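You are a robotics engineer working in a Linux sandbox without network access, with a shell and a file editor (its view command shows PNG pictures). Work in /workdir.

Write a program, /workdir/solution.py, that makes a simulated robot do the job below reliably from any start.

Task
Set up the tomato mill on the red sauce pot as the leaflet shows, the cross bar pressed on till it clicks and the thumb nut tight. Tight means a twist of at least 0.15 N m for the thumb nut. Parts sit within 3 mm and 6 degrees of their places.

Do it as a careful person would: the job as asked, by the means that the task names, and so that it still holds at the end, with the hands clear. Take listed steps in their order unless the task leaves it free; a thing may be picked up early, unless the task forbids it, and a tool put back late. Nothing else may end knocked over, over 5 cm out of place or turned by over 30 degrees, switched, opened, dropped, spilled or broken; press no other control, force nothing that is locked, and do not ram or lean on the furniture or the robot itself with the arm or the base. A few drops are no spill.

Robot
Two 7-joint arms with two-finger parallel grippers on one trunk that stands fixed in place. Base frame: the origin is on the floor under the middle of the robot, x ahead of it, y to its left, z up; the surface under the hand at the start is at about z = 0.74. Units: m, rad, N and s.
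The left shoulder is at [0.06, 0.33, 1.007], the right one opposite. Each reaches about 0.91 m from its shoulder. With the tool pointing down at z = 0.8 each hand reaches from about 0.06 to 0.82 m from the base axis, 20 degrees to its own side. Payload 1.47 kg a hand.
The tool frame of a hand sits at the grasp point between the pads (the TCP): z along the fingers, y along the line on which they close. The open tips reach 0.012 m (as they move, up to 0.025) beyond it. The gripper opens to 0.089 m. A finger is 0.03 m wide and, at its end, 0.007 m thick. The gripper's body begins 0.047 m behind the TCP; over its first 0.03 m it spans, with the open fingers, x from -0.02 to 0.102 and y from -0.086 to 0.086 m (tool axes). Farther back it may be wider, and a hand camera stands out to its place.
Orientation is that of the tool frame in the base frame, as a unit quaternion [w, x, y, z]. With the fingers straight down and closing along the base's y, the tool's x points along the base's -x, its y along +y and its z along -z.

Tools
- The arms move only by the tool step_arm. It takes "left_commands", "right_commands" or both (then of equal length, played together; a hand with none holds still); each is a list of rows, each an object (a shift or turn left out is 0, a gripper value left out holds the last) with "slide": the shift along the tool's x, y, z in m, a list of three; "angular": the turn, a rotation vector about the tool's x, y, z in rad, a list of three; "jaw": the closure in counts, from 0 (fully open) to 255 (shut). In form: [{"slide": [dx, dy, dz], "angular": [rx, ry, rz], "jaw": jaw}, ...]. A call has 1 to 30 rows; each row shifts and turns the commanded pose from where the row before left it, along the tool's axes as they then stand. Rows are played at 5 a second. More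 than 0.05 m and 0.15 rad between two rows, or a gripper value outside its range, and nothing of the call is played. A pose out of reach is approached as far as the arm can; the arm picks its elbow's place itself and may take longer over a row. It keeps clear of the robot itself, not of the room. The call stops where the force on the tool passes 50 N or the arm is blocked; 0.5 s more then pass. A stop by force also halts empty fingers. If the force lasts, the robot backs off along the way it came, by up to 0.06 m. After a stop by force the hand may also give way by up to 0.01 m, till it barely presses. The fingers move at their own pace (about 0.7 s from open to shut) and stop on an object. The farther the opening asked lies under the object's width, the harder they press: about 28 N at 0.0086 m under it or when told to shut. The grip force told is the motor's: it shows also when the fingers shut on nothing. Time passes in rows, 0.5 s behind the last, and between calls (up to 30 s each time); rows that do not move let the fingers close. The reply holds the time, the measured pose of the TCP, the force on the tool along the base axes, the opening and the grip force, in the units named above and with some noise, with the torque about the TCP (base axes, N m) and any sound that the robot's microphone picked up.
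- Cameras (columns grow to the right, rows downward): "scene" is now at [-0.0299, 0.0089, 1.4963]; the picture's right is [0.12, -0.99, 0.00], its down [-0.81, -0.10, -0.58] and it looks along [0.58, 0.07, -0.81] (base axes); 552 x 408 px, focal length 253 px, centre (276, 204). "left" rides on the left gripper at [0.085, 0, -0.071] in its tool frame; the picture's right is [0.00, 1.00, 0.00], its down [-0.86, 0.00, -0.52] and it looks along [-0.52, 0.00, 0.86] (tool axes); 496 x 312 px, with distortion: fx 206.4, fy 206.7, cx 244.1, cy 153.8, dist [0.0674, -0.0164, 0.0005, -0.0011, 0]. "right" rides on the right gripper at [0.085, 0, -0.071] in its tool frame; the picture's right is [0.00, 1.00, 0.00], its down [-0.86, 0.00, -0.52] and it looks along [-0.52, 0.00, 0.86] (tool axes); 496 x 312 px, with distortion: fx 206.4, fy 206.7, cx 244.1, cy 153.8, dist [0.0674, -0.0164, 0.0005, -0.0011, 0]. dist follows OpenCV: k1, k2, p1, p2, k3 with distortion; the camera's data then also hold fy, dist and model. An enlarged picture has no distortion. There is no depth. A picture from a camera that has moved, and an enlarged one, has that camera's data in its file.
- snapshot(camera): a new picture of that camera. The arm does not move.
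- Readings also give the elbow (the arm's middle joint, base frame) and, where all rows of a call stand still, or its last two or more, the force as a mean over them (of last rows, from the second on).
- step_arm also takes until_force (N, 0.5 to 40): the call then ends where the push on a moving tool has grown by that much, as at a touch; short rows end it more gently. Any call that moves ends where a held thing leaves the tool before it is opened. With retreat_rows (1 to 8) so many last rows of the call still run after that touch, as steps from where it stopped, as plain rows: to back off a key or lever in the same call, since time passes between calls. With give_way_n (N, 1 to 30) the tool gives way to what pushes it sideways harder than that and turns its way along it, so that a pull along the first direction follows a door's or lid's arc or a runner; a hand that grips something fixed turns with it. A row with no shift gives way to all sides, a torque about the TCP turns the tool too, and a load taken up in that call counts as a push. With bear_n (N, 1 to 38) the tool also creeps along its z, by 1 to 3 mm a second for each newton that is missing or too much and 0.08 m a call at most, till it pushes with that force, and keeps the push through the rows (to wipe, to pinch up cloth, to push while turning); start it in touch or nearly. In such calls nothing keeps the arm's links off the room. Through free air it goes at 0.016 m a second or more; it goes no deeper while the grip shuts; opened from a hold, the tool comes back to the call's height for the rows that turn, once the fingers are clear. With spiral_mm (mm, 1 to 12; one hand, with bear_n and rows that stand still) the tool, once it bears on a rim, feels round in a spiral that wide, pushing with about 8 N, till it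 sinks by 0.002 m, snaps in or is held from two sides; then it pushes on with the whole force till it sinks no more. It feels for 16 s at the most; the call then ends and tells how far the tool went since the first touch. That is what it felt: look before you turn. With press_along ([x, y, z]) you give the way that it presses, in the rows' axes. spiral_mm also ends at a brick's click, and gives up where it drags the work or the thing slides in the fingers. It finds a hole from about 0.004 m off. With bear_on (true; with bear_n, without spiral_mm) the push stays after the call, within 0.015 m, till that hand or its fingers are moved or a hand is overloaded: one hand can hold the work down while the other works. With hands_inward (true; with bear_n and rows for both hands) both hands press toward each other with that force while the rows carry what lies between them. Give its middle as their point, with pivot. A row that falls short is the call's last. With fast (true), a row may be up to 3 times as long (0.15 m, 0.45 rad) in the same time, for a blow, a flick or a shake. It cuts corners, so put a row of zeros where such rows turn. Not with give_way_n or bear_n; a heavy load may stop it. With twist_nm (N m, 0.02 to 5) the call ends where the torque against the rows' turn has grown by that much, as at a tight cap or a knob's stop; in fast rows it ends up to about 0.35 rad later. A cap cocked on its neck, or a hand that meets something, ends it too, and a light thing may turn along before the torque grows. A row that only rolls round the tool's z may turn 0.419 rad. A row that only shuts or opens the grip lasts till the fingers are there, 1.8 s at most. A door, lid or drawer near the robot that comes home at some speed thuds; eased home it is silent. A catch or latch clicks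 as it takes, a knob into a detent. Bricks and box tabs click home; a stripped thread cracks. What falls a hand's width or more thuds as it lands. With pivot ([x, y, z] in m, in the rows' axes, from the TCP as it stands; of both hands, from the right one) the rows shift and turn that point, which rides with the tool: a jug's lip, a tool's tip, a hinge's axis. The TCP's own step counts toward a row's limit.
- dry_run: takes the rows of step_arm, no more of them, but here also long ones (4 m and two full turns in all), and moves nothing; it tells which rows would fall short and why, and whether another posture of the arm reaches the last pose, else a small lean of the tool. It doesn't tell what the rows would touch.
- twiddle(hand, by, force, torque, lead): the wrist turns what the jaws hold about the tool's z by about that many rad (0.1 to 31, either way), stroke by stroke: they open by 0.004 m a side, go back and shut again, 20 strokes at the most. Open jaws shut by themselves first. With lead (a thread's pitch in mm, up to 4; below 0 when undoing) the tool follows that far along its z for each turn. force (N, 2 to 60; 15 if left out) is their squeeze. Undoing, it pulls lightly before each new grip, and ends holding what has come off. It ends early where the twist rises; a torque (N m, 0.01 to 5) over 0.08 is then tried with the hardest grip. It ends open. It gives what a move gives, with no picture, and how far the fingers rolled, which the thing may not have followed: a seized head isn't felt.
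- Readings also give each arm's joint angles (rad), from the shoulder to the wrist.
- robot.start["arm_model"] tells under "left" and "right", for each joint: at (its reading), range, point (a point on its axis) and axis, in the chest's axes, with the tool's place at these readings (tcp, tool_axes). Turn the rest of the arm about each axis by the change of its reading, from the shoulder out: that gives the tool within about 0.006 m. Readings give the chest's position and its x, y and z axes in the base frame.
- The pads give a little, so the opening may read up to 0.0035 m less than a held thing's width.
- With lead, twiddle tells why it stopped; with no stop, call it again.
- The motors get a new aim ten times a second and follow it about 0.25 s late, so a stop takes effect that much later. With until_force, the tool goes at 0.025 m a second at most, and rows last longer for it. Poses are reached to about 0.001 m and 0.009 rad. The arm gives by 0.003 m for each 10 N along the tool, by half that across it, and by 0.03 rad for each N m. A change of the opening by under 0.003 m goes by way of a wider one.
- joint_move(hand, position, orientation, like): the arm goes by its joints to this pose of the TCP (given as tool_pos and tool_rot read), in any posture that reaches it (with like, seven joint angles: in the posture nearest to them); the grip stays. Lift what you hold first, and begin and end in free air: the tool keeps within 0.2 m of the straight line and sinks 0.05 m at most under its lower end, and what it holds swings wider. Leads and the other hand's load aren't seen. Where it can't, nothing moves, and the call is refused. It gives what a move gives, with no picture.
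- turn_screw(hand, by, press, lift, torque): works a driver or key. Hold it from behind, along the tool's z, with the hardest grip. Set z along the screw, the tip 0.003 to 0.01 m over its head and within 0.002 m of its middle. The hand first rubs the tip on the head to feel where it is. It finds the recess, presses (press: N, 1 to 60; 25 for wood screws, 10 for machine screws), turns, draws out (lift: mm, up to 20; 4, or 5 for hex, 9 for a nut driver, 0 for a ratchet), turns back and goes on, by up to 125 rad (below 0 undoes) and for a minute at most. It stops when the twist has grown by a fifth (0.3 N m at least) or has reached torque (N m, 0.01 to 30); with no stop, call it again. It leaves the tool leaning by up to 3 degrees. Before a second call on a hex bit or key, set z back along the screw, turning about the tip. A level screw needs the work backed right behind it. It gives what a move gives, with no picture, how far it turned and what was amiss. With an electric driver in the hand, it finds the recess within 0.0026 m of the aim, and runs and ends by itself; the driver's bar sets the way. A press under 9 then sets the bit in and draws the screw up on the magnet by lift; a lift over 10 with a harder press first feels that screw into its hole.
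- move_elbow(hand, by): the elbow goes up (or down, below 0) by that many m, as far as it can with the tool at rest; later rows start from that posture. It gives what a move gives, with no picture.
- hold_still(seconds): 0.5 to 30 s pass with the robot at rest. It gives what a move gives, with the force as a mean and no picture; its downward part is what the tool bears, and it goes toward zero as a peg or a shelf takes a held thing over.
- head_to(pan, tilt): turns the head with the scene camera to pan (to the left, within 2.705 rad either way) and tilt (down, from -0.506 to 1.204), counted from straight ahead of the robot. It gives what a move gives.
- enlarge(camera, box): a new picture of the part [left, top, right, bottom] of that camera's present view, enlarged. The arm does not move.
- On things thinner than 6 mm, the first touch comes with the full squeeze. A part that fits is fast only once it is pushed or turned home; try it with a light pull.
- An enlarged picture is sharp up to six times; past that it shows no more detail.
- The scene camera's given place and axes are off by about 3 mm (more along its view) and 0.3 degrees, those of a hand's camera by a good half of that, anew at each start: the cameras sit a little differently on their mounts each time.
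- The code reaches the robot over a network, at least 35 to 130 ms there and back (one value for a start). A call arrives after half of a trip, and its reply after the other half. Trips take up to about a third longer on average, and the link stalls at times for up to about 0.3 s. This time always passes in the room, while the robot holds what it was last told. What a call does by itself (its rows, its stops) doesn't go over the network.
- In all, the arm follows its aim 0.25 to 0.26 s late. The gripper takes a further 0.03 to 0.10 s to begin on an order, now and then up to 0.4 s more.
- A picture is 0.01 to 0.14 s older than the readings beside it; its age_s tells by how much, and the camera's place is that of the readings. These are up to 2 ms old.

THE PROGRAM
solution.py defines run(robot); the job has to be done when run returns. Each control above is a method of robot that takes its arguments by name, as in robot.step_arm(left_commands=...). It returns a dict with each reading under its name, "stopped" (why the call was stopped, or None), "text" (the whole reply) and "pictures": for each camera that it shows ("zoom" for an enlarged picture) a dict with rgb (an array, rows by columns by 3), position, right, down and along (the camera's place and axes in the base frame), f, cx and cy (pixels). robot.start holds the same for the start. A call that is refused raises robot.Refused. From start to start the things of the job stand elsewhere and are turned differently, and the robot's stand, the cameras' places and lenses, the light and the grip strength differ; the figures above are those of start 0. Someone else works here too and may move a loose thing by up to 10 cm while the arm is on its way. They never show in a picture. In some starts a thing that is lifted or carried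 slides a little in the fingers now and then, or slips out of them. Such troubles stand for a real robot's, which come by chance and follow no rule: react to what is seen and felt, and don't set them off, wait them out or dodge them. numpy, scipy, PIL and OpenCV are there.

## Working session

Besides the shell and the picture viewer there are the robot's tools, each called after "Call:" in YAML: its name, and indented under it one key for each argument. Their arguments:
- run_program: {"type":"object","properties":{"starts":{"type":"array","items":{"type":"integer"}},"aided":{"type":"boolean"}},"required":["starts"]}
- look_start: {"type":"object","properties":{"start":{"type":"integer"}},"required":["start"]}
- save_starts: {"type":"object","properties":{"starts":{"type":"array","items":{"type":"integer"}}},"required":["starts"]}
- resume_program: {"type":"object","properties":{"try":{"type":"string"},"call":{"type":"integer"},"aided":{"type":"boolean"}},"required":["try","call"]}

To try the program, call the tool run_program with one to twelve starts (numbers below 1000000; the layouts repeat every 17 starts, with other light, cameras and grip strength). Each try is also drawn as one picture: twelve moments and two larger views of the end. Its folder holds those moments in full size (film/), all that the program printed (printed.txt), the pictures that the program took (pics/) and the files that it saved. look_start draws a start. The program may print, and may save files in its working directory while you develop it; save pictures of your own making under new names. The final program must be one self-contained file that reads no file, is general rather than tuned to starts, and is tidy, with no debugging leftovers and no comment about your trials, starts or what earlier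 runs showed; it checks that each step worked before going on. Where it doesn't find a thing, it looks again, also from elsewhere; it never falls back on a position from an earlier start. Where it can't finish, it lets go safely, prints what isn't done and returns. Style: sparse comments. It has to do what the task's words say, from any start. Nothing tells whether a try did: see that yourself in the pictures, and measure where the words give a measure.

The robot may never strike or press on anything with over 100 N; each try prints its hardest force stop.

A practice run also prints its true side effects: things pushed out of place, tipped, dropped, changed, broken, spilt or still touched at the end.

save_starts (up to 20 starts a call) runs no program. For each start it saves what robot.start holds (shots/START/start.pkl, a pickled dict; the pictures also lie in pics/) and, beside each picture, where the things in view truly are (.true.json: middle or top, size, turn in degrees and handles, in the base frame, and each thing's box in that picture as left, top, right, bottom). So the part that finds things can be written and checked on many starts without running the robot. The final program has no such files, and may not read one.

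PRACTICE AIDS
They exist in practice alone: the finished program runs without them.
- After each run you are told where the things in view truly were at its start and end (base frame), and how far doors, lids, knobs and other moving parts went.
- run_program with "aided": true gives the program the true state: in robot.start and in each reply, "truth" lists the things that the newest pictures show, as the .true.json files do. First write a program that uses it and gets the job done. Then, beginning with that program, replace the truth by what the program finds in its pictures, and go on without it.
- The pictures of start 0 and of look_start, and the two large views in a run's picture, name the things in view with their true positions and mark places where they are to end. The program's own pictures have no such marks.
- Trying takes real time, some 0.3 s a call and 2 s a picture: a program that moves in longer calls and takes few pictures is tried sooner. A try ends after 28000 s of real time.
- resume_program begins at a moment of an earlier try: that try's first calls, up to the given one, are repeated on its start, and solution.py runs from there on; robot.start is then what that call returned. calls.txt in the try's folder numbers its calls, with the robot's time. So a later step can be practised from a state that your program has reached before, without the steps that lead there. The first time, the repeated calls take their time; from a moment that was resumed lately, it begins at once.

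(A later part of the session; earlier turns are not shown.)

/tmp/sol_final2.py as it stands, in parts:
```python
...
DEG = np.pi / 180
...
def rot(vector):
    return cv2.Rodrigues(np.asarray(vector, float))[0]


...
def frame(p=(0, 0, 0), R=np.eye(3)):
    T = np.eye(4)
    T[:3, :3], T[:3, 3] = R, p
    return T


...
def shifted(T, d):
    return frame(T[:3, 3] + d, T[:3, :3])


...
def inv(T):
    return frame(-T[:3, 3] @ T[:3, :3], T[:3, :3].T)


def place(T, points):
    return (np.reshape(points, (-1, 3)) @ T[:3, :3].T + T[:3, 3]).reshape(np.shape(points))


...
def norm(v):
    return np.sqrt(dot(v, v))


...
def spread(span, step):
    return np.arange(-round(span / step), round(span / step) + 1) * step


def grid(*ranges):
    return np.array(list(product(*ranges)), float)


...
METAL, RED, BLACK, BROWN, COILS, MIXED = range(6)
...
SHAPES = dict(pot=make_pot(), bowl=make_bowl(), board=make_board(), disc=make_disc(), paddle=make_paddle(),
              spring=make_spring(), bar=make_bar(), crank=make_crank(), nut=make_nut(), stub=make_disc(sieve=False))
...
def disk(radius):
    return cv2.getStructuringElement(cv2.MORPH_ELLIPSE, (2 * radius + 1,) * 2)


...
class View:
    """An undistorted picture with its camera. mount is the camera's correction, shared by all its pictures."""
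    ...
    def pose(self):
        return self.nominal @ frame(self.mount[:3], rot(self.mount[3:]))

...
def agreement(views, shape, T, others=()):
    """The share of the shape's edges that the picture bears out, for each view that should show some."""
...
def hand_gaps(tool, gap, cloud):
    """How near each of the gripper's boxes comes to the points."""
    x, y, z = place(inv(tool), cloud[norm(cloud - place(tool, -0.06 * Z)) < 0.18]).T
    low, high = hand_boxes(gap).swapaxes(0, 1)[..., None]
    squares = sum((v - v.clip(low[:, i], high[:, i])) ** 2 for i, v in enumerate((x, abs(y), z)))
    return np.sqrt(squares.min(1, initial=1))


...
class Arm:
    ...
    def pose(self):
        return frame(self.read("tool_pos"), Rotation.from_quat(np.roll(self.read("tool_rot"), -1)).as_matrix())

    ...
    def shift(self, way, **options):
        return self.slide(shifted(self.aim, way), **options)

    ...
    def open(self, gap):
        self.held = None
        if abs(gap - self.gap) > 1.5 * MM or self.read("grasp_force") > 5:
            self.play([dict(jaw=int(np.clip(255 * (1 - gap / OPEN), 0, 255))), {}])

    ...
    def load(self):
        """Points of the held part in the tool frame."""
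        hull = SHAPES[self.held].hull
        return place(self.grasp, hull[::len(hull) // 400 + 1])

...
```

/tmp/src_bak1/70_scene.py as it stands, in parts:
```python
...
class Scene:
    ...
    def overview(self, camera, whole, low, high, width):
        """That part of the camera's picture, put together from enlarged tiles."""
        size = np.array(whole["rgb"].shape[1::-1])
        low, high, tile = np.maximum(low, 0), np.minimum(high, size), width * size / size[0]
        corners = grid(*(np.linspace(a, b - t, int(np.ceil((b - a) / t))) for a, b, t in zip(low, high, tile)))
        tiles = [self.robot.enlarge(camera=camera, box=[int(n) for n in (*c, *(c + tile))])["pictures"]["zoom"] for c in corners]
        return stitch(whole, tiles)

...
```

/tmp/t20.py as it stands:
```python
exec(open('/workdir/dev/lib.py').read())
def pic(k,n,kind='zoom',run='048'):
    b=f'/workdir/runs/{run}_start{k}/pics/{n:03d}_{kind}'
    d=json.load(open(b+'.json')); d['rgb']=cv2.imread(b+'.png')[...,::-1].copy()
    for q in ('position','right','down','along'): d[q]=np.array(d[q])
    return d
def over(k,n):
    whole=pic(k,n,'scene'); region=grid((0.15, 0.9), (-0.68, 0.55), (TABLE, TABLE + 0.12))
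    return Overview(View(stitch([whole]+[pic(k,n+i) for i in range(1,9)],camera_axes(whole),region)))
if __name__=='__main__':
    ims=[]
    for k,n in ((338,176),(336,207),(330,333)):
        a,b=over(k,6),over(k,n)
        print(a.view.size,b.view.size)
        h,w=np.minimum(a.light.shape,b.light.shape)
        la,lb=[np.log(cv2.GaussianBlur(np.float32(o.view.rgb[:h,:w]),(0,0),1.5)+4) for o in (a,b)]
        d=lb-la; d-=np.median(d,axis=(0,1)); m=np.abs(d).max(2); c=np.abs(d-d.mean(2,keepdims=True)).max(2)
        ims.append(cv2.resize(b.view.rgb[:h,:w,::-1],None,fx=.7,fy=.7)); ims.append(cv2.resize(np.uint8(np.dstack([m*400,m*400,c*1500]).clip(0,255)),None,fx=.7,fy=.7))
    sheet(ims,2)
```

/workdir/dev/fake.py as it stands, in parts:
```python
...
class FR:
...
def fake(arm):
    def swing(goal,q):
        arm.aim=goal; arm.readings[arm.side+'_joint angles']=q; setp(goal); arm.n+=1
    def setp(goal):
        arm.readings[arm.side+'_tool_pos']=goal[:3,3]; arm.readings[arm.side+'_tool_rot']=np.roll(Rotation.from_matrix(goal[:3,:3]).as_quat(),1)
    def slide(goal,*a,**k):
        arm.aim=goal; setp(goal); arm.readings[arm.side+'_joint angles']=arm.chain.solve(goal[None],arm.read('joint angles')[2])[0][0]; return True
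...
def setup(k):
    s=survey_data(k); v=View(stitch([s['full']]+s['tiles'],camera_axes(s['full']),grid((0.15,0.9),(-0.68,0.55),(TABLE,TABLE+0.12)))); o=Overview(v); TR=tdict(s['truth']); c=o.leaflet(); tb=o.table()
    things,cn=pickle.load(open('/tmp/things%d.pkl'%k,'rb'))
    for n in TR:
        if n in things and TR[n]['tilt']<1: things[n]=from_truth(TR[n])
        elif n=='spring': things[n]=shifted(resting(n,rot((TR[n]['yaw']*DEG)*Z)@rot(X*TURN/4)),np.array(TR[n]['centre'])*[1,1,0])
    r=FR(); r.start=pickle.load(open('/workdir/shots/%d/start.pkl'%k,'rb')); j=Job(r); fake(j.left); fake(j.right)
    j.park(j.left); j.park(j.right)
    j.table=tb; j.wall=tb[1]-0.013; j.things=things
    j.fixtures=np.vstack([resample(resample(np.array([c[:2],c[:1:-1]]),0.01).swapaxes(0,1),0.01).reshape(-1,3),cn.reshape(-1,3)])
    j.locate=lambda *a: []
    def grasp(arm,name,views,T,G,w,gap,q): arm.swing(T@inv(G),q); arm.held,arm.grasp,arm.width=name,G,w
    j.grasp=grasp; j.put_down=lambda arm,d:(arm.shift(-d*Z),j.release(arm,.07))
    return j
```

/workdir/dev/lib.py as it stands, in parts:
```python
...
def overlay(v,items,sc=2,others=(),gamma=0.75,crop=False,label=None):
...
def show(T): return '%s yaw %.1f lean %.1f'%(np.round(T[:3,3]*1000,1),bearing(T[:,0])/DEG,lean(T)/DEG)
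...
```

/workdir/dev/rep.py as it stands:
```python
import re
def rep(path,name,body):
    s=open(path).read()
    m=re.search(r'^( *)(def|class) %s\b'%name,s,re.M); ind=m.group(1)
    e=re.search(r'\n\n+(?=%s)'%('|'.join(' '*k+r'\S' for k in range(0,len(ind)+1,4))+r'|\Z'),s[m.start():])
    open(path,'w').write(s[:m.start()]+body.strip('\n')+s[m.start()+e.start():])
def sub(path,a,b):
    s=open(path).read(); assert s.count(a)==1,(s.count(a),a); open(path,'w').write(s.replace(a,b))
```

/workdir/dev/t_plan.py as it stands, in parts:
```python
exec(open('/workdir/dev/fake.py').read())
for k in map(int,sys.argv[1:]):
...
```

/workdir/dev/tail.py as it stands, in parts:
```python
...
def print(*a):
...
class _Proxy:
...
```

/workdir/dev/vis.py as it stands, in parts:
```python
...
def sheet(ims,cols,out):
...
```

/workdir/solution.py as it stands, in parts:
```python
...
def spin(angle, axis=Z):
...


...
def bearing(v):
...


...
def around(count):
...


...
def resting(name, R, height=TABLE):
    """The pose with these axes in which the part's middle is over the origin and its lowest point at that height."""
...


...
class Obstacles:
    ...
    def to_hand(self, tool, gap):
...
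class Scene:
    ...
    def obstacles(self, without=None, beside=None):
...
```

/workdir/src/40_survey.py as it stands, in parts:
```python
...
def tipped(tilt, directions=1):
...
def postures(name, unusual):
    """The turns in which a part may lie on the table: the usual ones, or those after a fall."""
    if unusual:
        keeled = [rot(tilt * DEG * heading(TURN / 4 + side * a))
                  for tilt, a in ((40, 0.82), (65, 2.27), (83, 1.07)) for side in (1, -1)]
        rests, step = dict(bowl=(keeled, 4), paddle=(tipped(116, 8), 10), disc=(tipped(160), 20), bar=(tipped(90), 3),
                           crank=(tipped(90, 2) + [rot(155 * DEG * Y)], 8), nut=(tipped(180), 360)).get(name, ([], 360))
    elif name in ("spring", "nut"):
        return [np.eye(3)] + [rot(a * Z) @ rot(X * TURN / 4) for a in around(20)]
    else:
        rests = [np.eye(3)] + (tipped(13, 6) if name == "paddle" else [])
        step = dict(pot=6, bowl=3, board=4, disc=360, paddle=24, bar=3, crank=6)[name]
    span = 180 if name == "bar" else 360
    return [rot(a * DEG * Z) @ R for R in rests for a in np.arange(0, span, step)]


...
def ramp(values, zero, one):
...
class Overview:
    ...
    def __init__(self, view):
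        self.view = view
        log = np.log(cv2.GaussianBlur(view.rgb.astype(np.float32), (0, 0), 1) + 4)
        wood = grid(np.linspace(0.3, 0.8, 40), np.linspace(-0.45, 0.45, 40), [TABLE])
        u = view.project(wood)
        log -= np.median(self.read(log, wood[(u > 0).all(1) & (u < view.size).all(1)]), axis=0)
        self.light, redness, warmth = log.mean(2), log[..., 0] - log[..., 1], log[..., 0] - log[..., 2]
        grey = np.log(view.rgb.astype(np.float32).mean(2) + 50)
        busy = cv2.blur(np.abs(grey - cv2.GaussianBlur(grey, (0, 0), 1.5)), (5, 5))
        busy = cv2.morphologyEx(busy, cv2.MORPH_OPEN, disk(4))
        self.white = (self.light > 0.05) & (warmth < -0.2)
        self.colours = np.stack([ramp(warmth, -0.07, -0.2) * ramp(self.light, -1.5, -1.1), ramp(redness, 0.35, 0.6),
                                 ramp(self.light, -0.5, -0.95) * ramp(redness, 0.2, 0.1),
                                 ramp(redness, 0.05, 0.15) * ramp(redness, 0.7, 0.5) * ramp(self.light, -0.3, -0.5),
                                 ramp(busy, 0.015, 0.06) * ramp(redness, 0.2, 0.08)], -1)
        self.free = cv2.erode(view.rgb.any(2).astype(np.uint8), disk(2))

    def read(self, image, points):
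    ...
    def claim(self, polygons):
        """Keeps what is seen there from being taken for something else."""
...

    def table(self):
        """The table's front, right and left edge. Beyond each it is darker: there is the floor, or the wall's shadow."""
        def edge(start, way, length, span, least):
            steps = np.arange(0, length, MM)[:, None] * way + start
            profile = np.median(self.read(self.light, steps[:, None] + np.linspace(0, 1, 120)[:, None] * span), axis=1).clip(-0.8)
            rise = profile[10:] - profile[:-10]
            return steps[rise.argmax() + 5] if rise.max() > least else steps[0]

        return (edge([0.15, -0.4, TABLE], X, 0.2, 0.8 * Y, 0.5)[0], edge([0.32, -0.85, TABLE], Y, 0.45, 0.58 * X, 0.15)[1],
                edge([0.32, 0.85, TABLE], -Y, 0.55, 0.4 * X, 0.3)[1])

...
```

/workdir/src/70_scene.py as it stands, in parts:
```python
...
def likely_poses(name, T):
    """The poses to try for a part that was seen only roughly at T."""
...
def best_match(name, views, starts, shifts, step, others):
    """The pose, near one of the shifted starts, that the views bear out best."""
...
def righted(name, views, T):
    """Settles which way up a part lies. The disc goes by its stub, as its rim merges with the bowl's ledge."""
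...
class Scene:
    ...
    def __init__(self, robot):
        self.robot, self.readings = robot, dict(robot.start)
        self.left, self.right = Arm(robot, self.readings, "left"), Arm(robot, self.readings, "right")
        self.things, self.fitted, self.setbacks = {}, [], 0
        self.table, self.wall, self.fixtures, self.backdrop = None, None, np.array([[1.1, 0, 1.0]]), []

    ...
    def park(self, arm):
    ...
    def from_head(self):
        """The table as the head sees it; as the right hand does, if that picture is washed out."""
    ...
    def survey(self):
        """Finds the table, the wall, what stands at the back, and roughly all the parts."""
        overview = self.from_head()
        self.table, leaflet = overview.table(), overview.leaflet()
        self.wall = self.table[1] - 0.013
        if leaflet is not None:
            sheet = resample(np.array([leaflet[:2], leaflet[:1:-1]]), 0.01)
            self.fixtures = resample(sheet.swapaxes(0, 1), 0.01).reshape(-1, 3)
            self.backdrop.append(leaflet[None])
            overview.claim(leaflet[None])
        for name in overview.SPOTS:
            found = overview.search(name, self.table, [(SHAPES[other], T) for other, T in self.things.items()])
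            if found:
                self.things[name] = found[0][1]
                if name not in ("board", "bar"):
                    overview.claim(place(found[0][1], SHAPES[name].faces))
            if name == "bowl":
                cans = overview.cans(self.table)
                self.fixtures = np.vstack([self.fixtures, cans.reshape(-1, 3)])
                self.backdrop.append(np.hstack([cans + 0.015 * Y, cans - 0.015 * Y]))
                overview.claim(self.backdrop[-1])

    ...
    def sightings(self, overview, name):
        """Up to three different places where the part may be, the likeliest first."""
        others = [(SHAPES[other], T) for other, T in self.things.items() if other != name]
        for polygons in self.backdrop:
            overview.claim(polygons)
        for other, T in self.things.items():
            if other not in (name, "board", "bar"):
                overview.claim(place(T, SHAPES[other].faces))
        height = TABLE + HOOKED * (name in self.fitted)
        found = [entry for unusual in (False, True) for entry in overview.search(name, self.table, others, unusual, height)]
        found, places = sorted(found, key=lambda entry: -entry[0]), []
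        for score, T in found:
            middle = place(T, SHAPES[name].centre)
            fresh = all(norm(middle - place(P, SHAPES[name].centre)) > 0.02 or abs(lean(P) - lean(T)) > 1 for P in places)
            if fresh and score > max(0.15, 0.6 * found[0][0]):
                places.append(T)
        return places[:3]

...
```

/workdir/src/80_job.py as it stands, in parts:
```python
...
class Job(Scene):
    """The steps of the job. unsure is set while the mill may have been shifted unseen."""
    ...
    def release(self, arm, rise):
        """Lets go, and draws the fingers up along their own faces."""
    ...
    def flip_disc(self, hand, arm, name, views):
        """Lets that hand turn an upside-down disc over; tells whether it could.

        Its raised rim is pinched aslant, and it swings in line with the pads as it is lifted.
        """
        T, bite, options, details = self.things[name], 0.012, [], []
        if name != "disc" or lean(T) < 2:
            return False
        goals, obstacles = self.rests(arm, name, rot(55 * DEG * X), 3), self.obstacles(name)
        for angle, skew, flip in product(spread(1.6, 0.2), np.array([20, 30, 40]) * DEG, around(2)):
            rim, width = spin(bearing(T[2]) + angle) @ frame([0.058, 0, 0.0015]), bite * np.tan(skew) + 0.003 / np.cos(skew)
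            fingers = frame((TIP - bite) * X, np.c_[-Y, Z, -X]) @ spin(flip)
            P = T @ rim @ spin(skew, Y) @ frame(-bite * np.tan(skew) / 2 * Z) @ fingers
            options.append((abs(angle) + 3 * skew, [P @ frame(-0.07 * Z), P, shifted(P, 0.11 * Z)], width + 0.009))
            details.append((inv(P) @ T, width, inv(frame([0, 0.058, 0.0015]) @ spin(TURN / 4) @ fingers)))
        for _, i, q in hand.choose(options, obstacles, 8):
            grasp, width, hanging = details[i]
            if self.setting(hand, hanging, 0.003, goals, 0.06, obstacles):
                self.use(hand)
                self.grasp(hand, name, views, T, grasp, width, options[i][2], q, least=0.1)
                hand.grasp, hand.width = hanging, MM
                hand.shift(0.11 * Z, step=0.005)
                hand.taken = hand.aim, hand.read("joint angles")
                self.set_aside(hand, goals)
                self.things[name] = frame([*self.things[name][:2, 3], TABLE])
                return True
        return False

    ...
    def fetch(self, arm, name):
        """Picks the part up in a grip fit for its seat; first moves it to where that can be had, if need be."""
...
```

View /tmp/a.png

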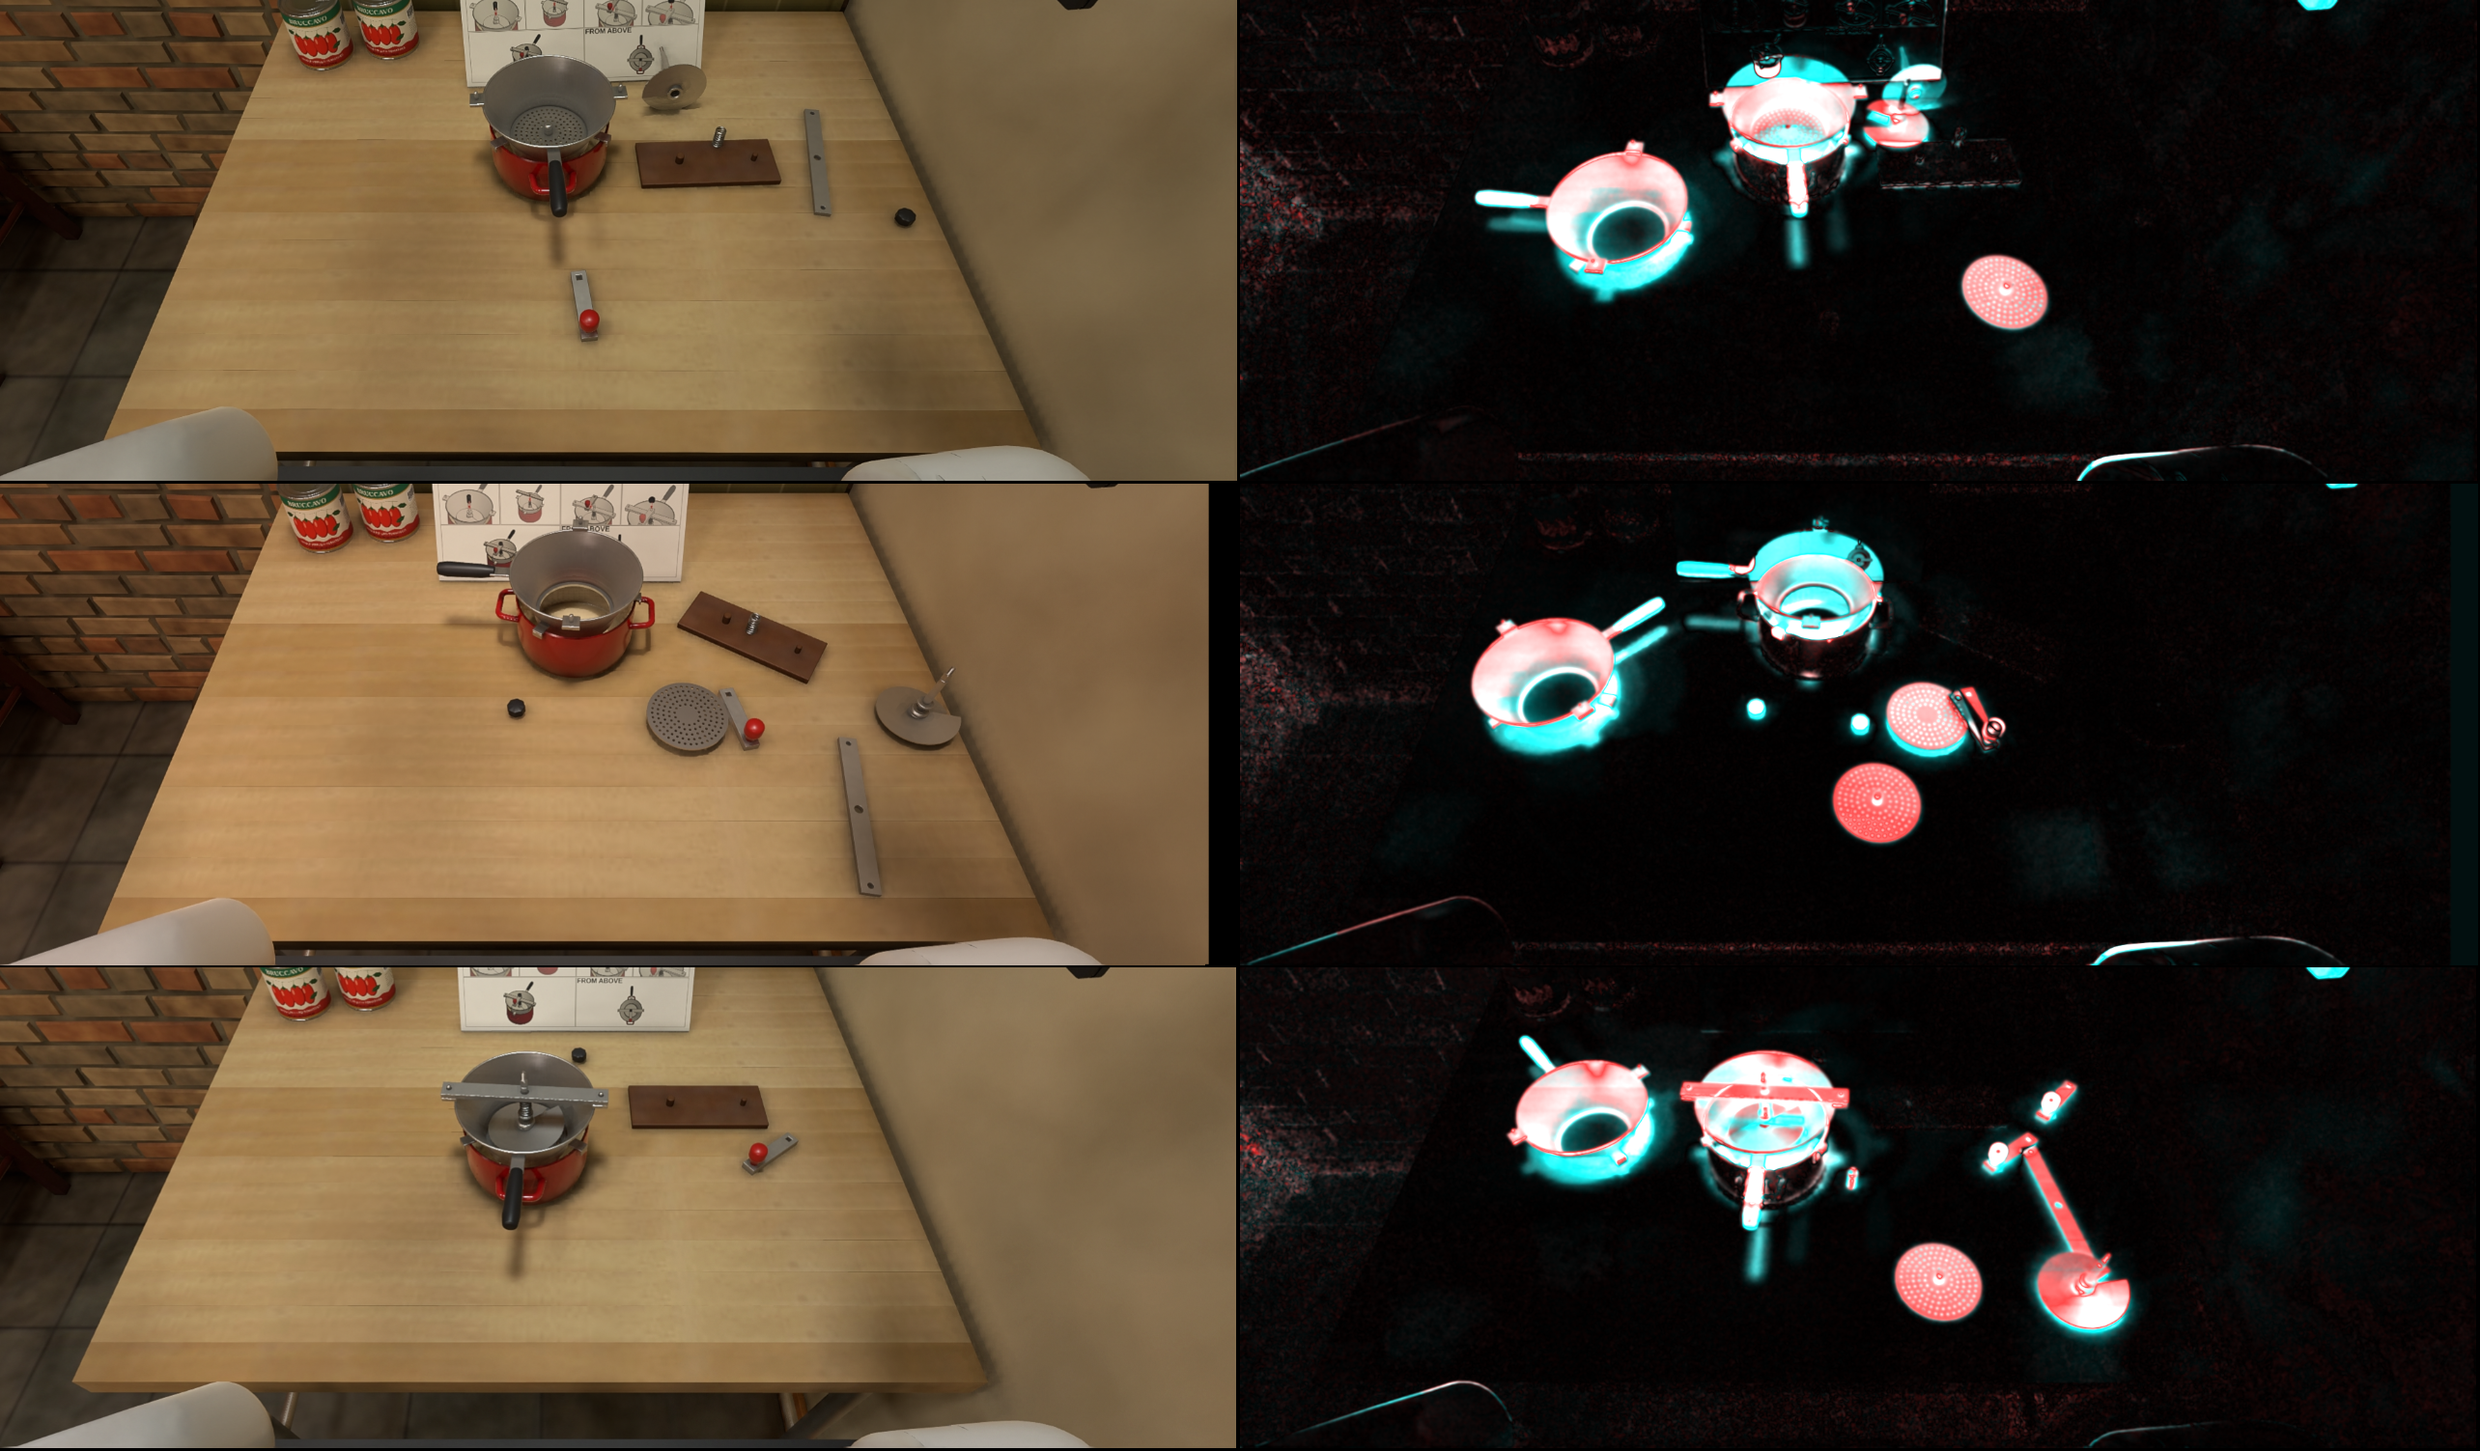

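```bash
cd /workdir; cat > /tmp/e2.py <<'E'
exec(open('dev/rep.py').read())
S='src/40_survey.py'; C='src/70_scene.py'
sub(S,'''        rests, step = dict(bowl=(keeled, 4), paddle=(tipped(116, 8), 10), disc=(tipped(160), 20), bar=(tipped(90), 3),
                           crank=(tipped(90, 2) + [rot(155 * DEG * Y)], 8), nut=(tipped(180), 360)).get(name, ([], 360))
''','''        rests, step = dict(bowl=(keeled, 4), paddle=(tipped(116, 8) + tipped(92, 8), 10), disc=(tipped(160), 20),
                           bar=(tipped(90), 3), crank=(tipped(90, 2) + [rot(155 * DEG * Y)], 8),
                           nut=(tipped(180), 360)).get(name, ([], 360))
''')
sub(S,'''        self.light, redness, warmth =''','''        self.log = log
        self.light, redness, warmth =''')
sub(S,'''    def table(self):''','''    def note_changes(self, earlier):
        """Takes whatever has appeared since an earlier overview for metal, since that can mirror the wood."""
        if norm((self.view.pose - earlier.view.pose)[:3, 3]) < 0.005:
            before = cv2.resize(earlier.log, self.light.shape[::-1])
            change = ramp(abs(self.log - before).max(2), 0.08, 0.2) * ((norm(self.log) > norm(before)) | (self.free == 0))
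            change = cv2.morphologyEx(change, cv2.MORPH_OPEN, disk(3))
            self.colours[..., METAL] = np.maximum(self.colours[..., METAL], change)
            self.free[change > 0.9] = 1

    def table(self):''')
sub(C,'''            overview.claim(polygons)
        for other''','''            overview.claim(polygons)
        overview.note_changes(self.first_overview)
        for other''')
sub(C,'''        overview = self.from_head()
        self.table,''','''        overview = self.first_overview = self.from_head()
        self.table,''')
sub(C,'''        self.things, self.fitted, self.setbacks = {}, [], 0
''','''        self.things, self.fitted, self.setbacks, self.first_overview = {}, [], 0, None
''')
E
python3 /tmp/e2.py; cat > /tmp/t21.py <<'E'
exec(open('/workdir/dev/fake.py').read()); __name__='x'
exec(open('/tmp/t20.py').read().split('\n',1)[1])
def job(k,run='048'):
    r=FR(); r.start=pickle.load(open('/workdir/shots/%d/start.pkl'%(k%17),'rb')); j=Job(r); fake(j.left); fake(j.right); j.park(j.left); j.park(j.right)
    j.from_head=lambda: over(k,6); j.survey(); return j
k=int(sys.argv[1]); j=job(k); t=time.time()
if k==338:
    j.things['bowl']=frame([0.634,0.009,0.804],rot(185*DEG*Z)); j.things['disc']=shifted(j.things['bowl'],0.004*Z); j.fitted=['bowl','disc']; del j.things['paddle']
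    o=over(k,176); S=j.sightings(o,'paddle'); print(time.time()-t)
    for T in S: print(show(T),place(T,SHAPES['paddle'].centre))
    mount=np.zeros(6); v=[View(pic(k,n),mount) for n in (169,172)]
    T=best_match('paddle',v,likely_poses('paddle',S[0]),grid(spread(.021, 0.003), spread(.021, 0.003),[0, 0.004, 0.008, 0.012]),0.003,[])
    print(show(T),place(T,SHAPES['paddle'].centre),agreement(v,SHAPES['paddle'],T))
    sheet([overlay(o.view,[(SHAPES['paddle'],P)],sc=3,crop=True) for P in S]+[overlay(x,[(SHAPES['paddle'],T)],sc=1) for x in v],3)
    j.things['paddle']=T; name='paddle'
else:
    j.things['bowl']=frame([0.650,-0.028,0.804],rot(83*DEG*Z)); j.fitted=['bowl']; del j.things['disc']
    o=over(k,207); S=j.sightings(o,'disc'); print(time.time()-t)
    for T in S: print(show(T),place(T,SHAPES['disc'].centre))
    mount=np.zeros(6); v=[View(pic(k,n),mount) for n in (217,221)]
    T=best_match('disc',v,likely_poses('disc',S[0]),grid(spread(.021, 0.003), spread(.021, 0.003),[0, 0.004, 0.008, 0.012]),0.003,[])
    T=righted('disc',v,T)
    print(show(T),place(T,SHAPES['disc'].centre),agreement(v,SHAPES['disc'],T), place(T,SHAPES['disc'].hull)[:,2].min())
    j.things['disc']=T; name='disc'
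pickle.dump({q:getattr(j,q) for q in ('things','fitted','table','wall','fixtures','backdrop')},open('/tmp/st%d.pkl'%k,'wb'))
def grasp(arm,name,views,T,G,w,gap,q,least=0):
    P=T@inv(G); print('grasp',arm.side,P[:3,3],'z',P[:3,2],'y',P[:3,1],w,gap,'gaps',hand_gaps(P,gap,place(T,SHAPES[name].hull))[:2],hand_gaps(P,w,place(T,SHAPES[name].hull))[:2]); arm.swing(P,q); arm.held,arm.grasp,arm.width=name,G,w
def put_down(arm,d):
    arm.shift(-d*Z); print('down z',arm.pose[:3,2],arm.pose[:3,3], 'gaps',hand_gaps(np.eye(4),0.005,place(arm.grasp,SHAPES[name].hull))[:2]); j.release(arm,.07); print('put',show(j.things[name]),time.time()-t)
j.grasp=grasp; j.put_down=put_down; j.locate=lambda *a: []; j.look_in_hand=lambda a: None
j.fetch(j.right,name); print('done',time.time()-t)
E
export OMP_NUM_THREADS=1 OPENBLAS_NUM_THREADS=1; (timeout 200 python3 /tmp/t21.py 338 > /tmp/o338 2>&1 & timeout 200 python3 /tmp/t21.py 336 > /tmp/o336 2>&1; wait); cat /tmp/o338 /tmp/o336
```

```text
12.228316068649292
[ 736.9 -201.   793.4] yaw 95.7 lean 89.7 [ 0.7966 -0.195   0.7937]
[ 764.3 -198.1  793.6] yaw 95.4 lean 90.4 [ 0.7046 -0.2041  0.7932]
[ 737.1 -201.3  794.7] yaw 94.8 lean 90.3 [ 0.7969 -0.1962  0.7945] [0.6061 0.6102]
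grasp right [ 0.8175 -0.1986  0.8095] z [ 0.233   0.2703 -0.9342] y [ 0.0793 -0.9627 -0.2588] 0.009800000000000001 0.0238 gaps [0.007  0.0121] [0.     0.0051]
down z [-0.233  -0.2703 -0.9342] [ 0.4496 -0.3017  0.8099] gaps [0.     0.0027]
put [ 530.  -299.   795.2] yaw -85.2 lean 90.3 17.511847734451294
grasp right [ 0.4405 -0.3107  0.8105] z [ 0.6924  0.2415 -0.6799] y [ 0.0816 -0.9625 -0.2588] 0.009800000000000001 0.0238 gaps [0.007  0.0121] [0.     0.0051]
done 17.61996340751648
2.3299267292022705
[ 478.4 -189.1  763. ] yaw 87.9 lean 166.9 [ 0.4809 -0.1892  0.7523]
[ 496.9 -196.3  740. ] yaw 0.8 lean 0.0 [ 0.4969 -0.1963  0.751 ]
[ 488.  -186.3  762.7] yaw 88.7 lean 176.6 [ 0.4884 -0.1868  0.7517] [0.7799 0.4342] 0.7404003857853338
grasp right [ 0.4408 -0.2299  0.7737] z [ 0.579   0.4929 -0.6494] y [-0.4427 -0.4788 -0.7581] 0.013985417442124195 0.022985417442124192 gaps [0.0034 0.0103] [0.0001 0.0058]
down z [ 0.4056  0.4056 -0.8192] [ 0.3543 -0.0677  0.8461] gaps [0.001 0.006]
put [382.  -40.  787.5] yaw 135.0 lean 55.0 4.392483472824097
grasp right [ 0.382  -0.04    0.7695] z [-0.  0. -1.] y [0.5   0.866 0.   ] 0.014 0.028 gaps [0.0021 0.0101] [0.    0.005]
done 4.972994565963745
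```

View /tmp/a.png

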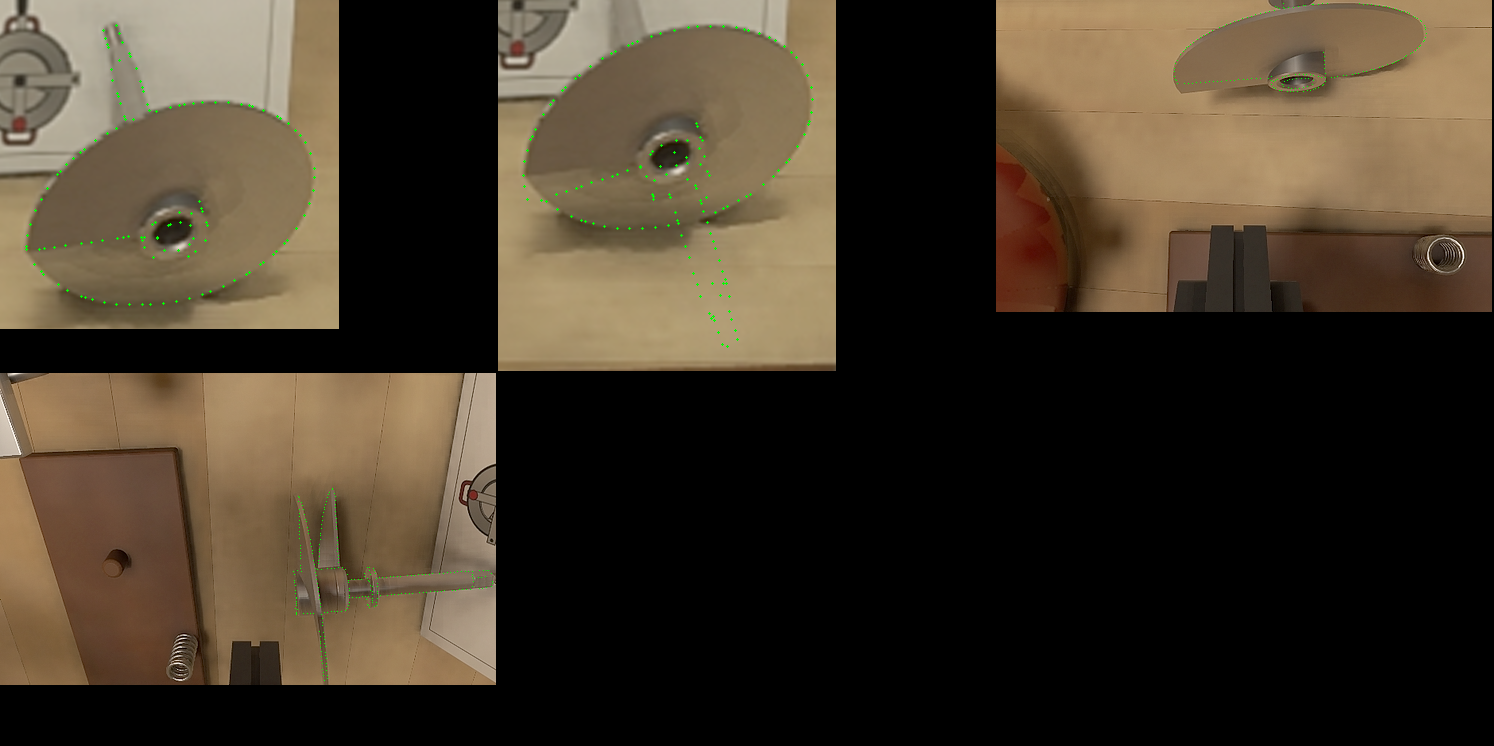

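```bash
cd /workdir; sed -n 81,120p dev/tail.py | cut -c1-220; python3 - <<'E'
exec(open('dev/rep.py').read())
sub('src/40_survey.py','''paddle=(tipped(116, 8) + tipped(92, 8), 10), disc=(tipped(160), 20),
                           bar=(tipped(90), 3), crank=(tipped(90, 2) + [rot(155 * DEG * Y)], 8),
''','''paddle=(tipped(116, 8) + tipped(92, 8), 10), bar=(tipped(90), 3),
                           disc=(tipped(160) + tipped(180), 20), crank=(tipped(90, 2) + [rot(155 * DEG * Y)], 8),
''')
E
cat > dev/res.py <<'E'
# usage: res.py STATE.pkl LAYOUT "python body using job"
import sys,pickle,glob,base64
s=pickle.load(open('/workdir/shots/%s/start.pkl'%sys.argv[2],'rb'))
st=pickle.load(open(sys.argv[1],'rb'))
import numpy as np
def plain(x):
    if isinstance(x,dict): return {k:plain(v) for k,v in x.items()}
    if isinstance(x,(list,tuple)): return [plain(v) for v in x]
    return x.round(5).tolist() if isinstance(x,(np.ndarray,np.floating)) else x
src=''.join(open(f).read() for f in sorted(glob.glob('/workdir/src/*.py')))+open('/workdir/dev/tail.py').read()
src+='''
def run(robot):
    st = dict(robot.start); st["arm_model"] = %r
    st["pictures"] = {s: robot.snapshot(camera=s)["pictures"][s] for s in ("left", "right")}
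    px = _Proxy(robot); px.start = st
    job = Job(px); _J[:] = [job]
    S = %r
    job.things = {k: np.array(v) for k, v in S["things"].items()}
    for T in job.things.values(): T[:3,:3] = Rotation.from_matrix(T[:3,:3]).as_matrix()
    job.fitted, job.table, job.wall = S["fitted"], S["table"], S["wall"]
    job.fixtures, job.backdrop = np.array(S["fixtures"]), [np.array(b) for b in S["backdrop"]]
    %s
'''%(s['arm_model'],plain(st),sys.argv[3])
open('/workdir/solution.py','w').write(src)
E
python3 dev/res.py /tmp/st336.pkl $((336%17)) 'job.first_overview = job.from_head(); job.locate(job.right, "bowl"); job.fetch(job.right, "disc")'; python3 -m py_compile solution.py
```

```text
_wrap(Job, 'plan', _after_plan)
def _after_route(s, r, ctx, dt, goal, q, ob):
    if r[0] > 6 or dt > 6:
        _w('ROUTE#%d cpu%.0f cost %.0f stops %d held %s from %s to %s' % (len(_REC), dt, r[0], len(r[1]), s.held, _show(s.aim), _show(goal)))
        _rec('route', name=s.side, q0=s.read('joint angles'), aim=s.aim, goal=goal, q=q, wall=ob.wall, cloud=ob.cloud.astype('f4'), held=s.held, grasp=s.grasp, gap=s.gap)
_wrap(Arm, 'route', _after_route)
_wrap(Scene, 'survey', lambda s, r, c, dt: _w('SURVEY', np.round(s.table, 3), 'cpu%.0f' % dt, *['\n      %s %s %s' % (n, _show(T), _err(n, T)) for n, T in s.things.items()]))
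_wrap(Scene, 'measure_wall', lambda s, r, c, dt: _w('WALL %.4f' % s.wall))
_wrap(Scene, 'sightings', lambda s, r, c, dt, o, n: (_w('SIGHT#%d' % len(_REC), n, [_show(T) + _err(n, T) for T in r], 'cpu%.0f' % dt), _rec('sight', name=n, views=[_vd(o.view)], things=dict(s.things), table=s.table, bac
for _n in ('install', 'put_on', 'insert', 'click', 'set_aside', 'rake', 'turn_over', 'from_above', 'bring_pot', 'drag', 'tighten', 'centre', 'back_off'):
    _wrap(Scene if _n == 'from_above' else Job, _n, None, lambda s, *a, _n=_n: _w('--', _n, *[x for x in a if isinstance(x, str)], 'call', s.robot.n))
_wrap(Job, 'persist', None, lambda s, step, *a: pickle.dump(dict(n=s.robot.n, step=(step.__name__, *a), mounts=(s.left.mount, s.right.mount), **{k: getattr(s, k) for k in ('things', 'fitted', 'table', 'wall', 'fixtures',
_init = Scene.__init__
_RESUME = None
def _init2(s, robot):
    if _RESUME:
        import base64, zlib
        st, start = pickle.loads(zlib.decompress(base64.b64decode(_RESUME))); now = robot.start; robot.start = start; robot.n = st['n']
    _init(s, robot); _J.append(s)
    if _RESUME:
        s.readings.update(now); s.left.aim, s.right.aim = s.left.pose, s.right.pose
        s.left.mount[:], s.right.mount[:] = st['mounts']
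        for k in ('things', 'fitted', 'table', 'wall', 'fixtures', 'backdrop'): setattr(s, k, st[k])
        _p = s.persist; go = []
        def persist(step, *a):
            go.append(1)
            return _p(step, *a) if len(go) > st['idx'] else True
        s.persist = persist
Scene.__init__ = _init2
_DROPS = {}
_TODO = []
def _drop(s, arm, name, where):
    if '%s-%s' % (name, where) not in _TODO: return
    _TODO.remove('%s-%s' % (name, where)); g = np.random.default_rng(); R = rot(g.uniform(0, 0.45 if where == 'table' else 0.2) * heading(g.uniform(0, TURN)))
    if where == 'table': d = 0.05 * unit((s.things['pot'] - arm.aim)[:3, 3] * [1, 1, 0]) * 0 + g.uniform(0.06, 0.14) * Z
    elif where == 'seat': d, R = g.uniform(0, 0.008) * heading(g.uniform(0, TURN)), np.eye(3)
    else: d = g.uniform(0.03 * (name != 'bowl'), 0.065) * heading(bearing((arm.chain.shoulder - arm.aim[:3, 3])) + g.uniform(-1, 1)) + 0.02 * Z
    _w('DROP', name, where, np.round(d * 1000)); arm.shift(d); arm.slide(frame(arm.aim[:3, 3], R @ arm.aim[:3, :3])); arm.open(arm.width + 0.015); arm.shut()
    raise Setback('the %s was let fall' % name)
_wrap(Job, 'put_on', None, lambda s, arm, name: _drop(s, arm, name, 'table'))
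```

Call:
resume_program:
  try: "048_start336"
  call: 178
  aided: true

```text
start 336: the program crashed; ended at 363 s after 24 calls; force stops 0; side effects: none; picture: runs/051_start336/film.png
truly, at the start (base frame, m): sauce pot middle [0.65, -0.028, 0.79], turned -95.0 degrees; mill bowl middle [0.562, 0.317, 0.788], turned -136.0 degrees; sieve disc middle [0.359, -0.106, 0.751], turned -16.0 degrees; mill paddle middle [0.493, -0.52, 0.8], turned -80.0 degrees; coil spring middle [0.657, -0.312, 0.769], turned -106.0 degrees; mill crank middle [0.486, -0.255, 0.765], turned -158.0 degrees; cross bar middle [0.345, -0.396, 0.744], turned -9.0 degrees; thumb nut middle [0.478, -0.091, 0.75], turned -143.0 degrees; drying board middle [0.654, -0.313, 0.754], turned -123.0 degrees
truly, at the end (base frame, m): sauce pot middle [0.65, -0.028, 0.79], turned -95.0 degrees; mill bowl middle [0.656, 0.025, 0.852], turned -5.0 degrees; sieve disc middle [0.486, -0.186, 0.751], turned 104.0 degrees; mill paddle middle [0.493, -0.52, 0.8], turned -80.0 degrees; mill crank middle [0.49, -0.264, 0.765], turned -168.0 degrees; cross bar middle [0.345, -0.396, 0.744], turned -9.0 degrees; thumb nut middle [0.505, 0.06, 0.75], turned -163.0 degrees; drying board middle [0.654, -0.313, 0.754], turned -123.0 degrees
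Traceback (most recent call last):
  File "solution.py", line 2247, in run
    job.first_overview = job.from_head(); job.locate(job.right, "bowl"); job.fetch(job.right, "disc")
                                                                         ~~~~~~~~~^^^^^^^^^^^^^^^^^^^
  File "solution.py", line 1769, in fetch
    (self.dig_out if buried else self.rake)(arm, name)
    ~~~~~~~~~~~~~~~~~~~~~~~~~~~~~~~~~~~~~~~^^^^^^^^^^^
  File "solution.py", line 2138, in g
    try: r = f(self, *a, **k)
             ~^^^^^^^^^^^^^^^
  File "solution.py", line 1706, in rake
    raise Setback(f"the {name} lies where the hand cannot get at it")
<run_path>.Setback: the disc lies where the hand cannot get at it
```

```bash
cut -c1-220 /workdir/runs/051_start336/log.txt
```

```text
    #1 head_to r t338.7 p[299.7, -310.0, 1300.1] F[-0.5, -0.8, -0.5] M[0.02, 0.01, 0.01] gap 0.1 q3 -0.00 
    #11 joint_move r t343.5 p[624.3, -38.5, 1064.0] F[-0.9, -0.2, 0.4] M[-0.03, 0.0, -0.02] gap 0.1 q3 0.06 
    #13 joint_move r t346.4 p[614.3, -83.4, 1053.6] F[-0.1, 1.3, -0.1] M[-0.03, 0.01, -0.02] gap 0.1 q3 0.00 
    #15 joint_move r t351.0 p[580.3, -26.3, 1052.1] F[0.2, 0.0, 0.7] M[0.02, -0.03, 0.0] gap 0.1 q3 0.06 
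    #17 joint_move r t353.2 p[518.2, -21.3, 1007.2] F[1.1, -1.0, 0.7] M[-0.02, -0.01, 0.0] gap 0.1 q3 0.17 
351 POSTURE [ 0.76  0.02  0.    2.08 -0.84  0.81 -2.38] [0.593, 0.016, 0.169, 2.082, -0.838, 0.81, -2.375]
353 MATCH#0 bowl ok [0.88 0.78 0.66 0.56] (652.5,-27.0,804.1) y85.1 l0.1 ERR(1.0,-0.2,0.1) dy0.1 tilt0 cpu4 [ 1.1 -2.   0.  -1.2 -1.3 -3.5]
    #19 joint_move r t360.0 p[469.5, -215.2, 870.5] F[0.7, 0.0, -0.6] M[-0.02, 0.01, -0.01] gap 0.1 q3 -0.11 
    #21 joint_move r t362.9 p[474.2, -226.1, 868.1] F[-0.2, 0.2, 0.8] M[0.0, 0.0, -0.04] gap 0.1 q3 -0.02 
363 MATCH#1 disc ok [0.03 0.09] (487.0,-186.3,758.8) y-88.5 l0.1 ERR(1.0,-0.3,18.7) dy0.0 tilt180 cpu0 
363 HOLDS disc False 0 cpu0
363 HOLDS disc True 0 cpu0
363 HOLDS disc True 0 cpu0
363 -- rake disc call 22
363 HOLDS disc True 0 cpu0
363 HOLDS disc True 0 cpu0
363 HOLDS disc True 0 cpu0
363 HOLDS disc True 0 cpu0
363 HOLDS disc True 0 cpu0
363 HOLDS disc True 0 cpu0
363 HOLDS disc True 0 cpu0
363 HOLDS disc True 0 cpu0
363 HOLDS disc True 0 cpu0
363 HOLDS disc True 0 cpu0
```

```bash
cd /workdir; python3 - <<'E'
exec(open('dev/rep.py').read())
J='src/80_job.py'
sub(J,'product(spread(1.6, 0.2), np.array([20, 30, 40]) * DEG, around(2))','product(around(32), np.array([20, 30, 40, 50]) * DEG, around(2))')
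sub(J,'spin(bearing(T[2]) + angle) @ frame([0.058','spin(angle) @ frame([0.058')
sub(J,'''            options.append((abs(angle) + 3 * skew, [P @ frame(-0.07 * Z), P, shifted(P, 0.11 * Z)], width + 0.009))
''','''            options.append((5 * abs(P[2, 0]) + 3 * skew, [P @ frame(-0.07 * Z), P, shifted(P, 0.11 * Z)], width + 0.008))
''')
E
cat > /tmp/t22.py <<'E'
exec(open('/workdir/dev/fake.py').read())
st=pickle.load(open('/tmp/st336.pkl','rb')); name='disc'
for tilt,yaw in [(180,0)]+[(160,a) for a in range(0,360,45)]:
    r=FR(); r.start=pickle.load(open('/workdir/shots/%d/start.pkl'%(336%17),'rb')); j=Job(r); fake(j.left); fake(j.right); j.park(j.left); j.park(j.right)
    for k in st: setattr(j,k,st[k].copy() if k=='things' else st[k])
    j.things[name]=shifted(resting(name,rot(yaw*DEG*Z)@rot(tilt*DEG*X)),np.array([.486,-.186,0]))
    def grasp(arm,name,views,T,G,w,gap,q,least=0):
        P=T@inv(G); print('  grasp',arm.side,P[:3,3],'z',P[:3,2],'w %.4f'%w,'gaps',j.obstacles(name).to_hand(P,gap)[:5]); arm.swing(P,q); arm.held,arm.grasp,arm.width=name,G,w
    j.grasp=grasp; j.put_down=lambda arm,d:(arm.shift(-d*Z),j.release(arm,.07))
    t=time.time(); print(tilt,yaw,any(j.flip_disc(h,j.right,name,[]) for h in (j.right,j.left)),round(time.time()-t,1))
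E
export OMP_NUM_THREADS=1 OPENBLAS_NUM_THREADS=1; python3 /tmp/t22.py; python3 dev/res.py /tmp/st336.pkl $((336%17)) 'job.first_overview = job.from_head(); job.right.mount[:] = np.array([1.1, -2, 0, -1.2, -1.3, -3.5]) / 1000; job.fetch(job.right, "disc")'; python3 -m py_compile solution.py
```

```text
  grasp right [ 0.4524 -0.1356  0.7747] z [ 0.3571 -0.5345 -0.766 ] w 0.0190 gaps [0.0025 0.0031 0.0207 0.0185 0.0351]
180 0 True 2.5
  grasp right [ 0.4995 -0.2442  0.7903] z [-0.1833  0.7491 -0.6366] w 0.0076 gaps [0.0111 0.0086 0.0235 0.0248 0.0285]
160 0 True 3.4
  grasp right [ 0.528  -0.228   0.7908] z [-0.5417  0.5417 -0.6428] w 0.0076 gaps [0.0125 0.0097 0.028  0.027  0.0391]
160 45 True 3.4
  grasp right [ 0.5414 -0.1991  0.7924] z [-0.6272  0.169  -0.7604] w 0.0104 gaps [0.0218 0.0227 0.0397 0.0373 0.0298]
160 90 True 3.0
  grasp right [ 0.4794 -0.1255  0.7862] z [ 0.147  -0.719  -0.6793] w 0.0104 gaps [0.014  0.0061 0.0105 0.0215 0.0311]
160 135 True 2.1
  grasp right [ 0.4725 -0.1278  0.7903] z [ 0.1833 -0.7491 -0.6366] w 0.0076 gaps [0.0217 0.0133 0.0146 0.021  0.033 ]
160 180 True 2.5
  grasp right [ 0.444  -0.144   0.7908] z [ 0.5417 -0.5417 -0.6428] w 0.0076 gaps [0.0231 0.0217 0.0332 0.027  0.0391]
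160 225 True 2.6
  grasp right [ 0.4266 -0.186   0.7908] z [ 0.766  -0.     -0.6428] w 0.0076 gaps [0.0231 0.0217 0.0332 0.027  0.0391]
160 270 True 1.9
  grasp right [ 0.4353 -0.2176  0.7903] z [ 0.6593  0.4    -0.6366] w 0.0076 gaps [0.0217 0.0206 0.0252 0.0248 0.03  ]
160 315 True 1.8
```

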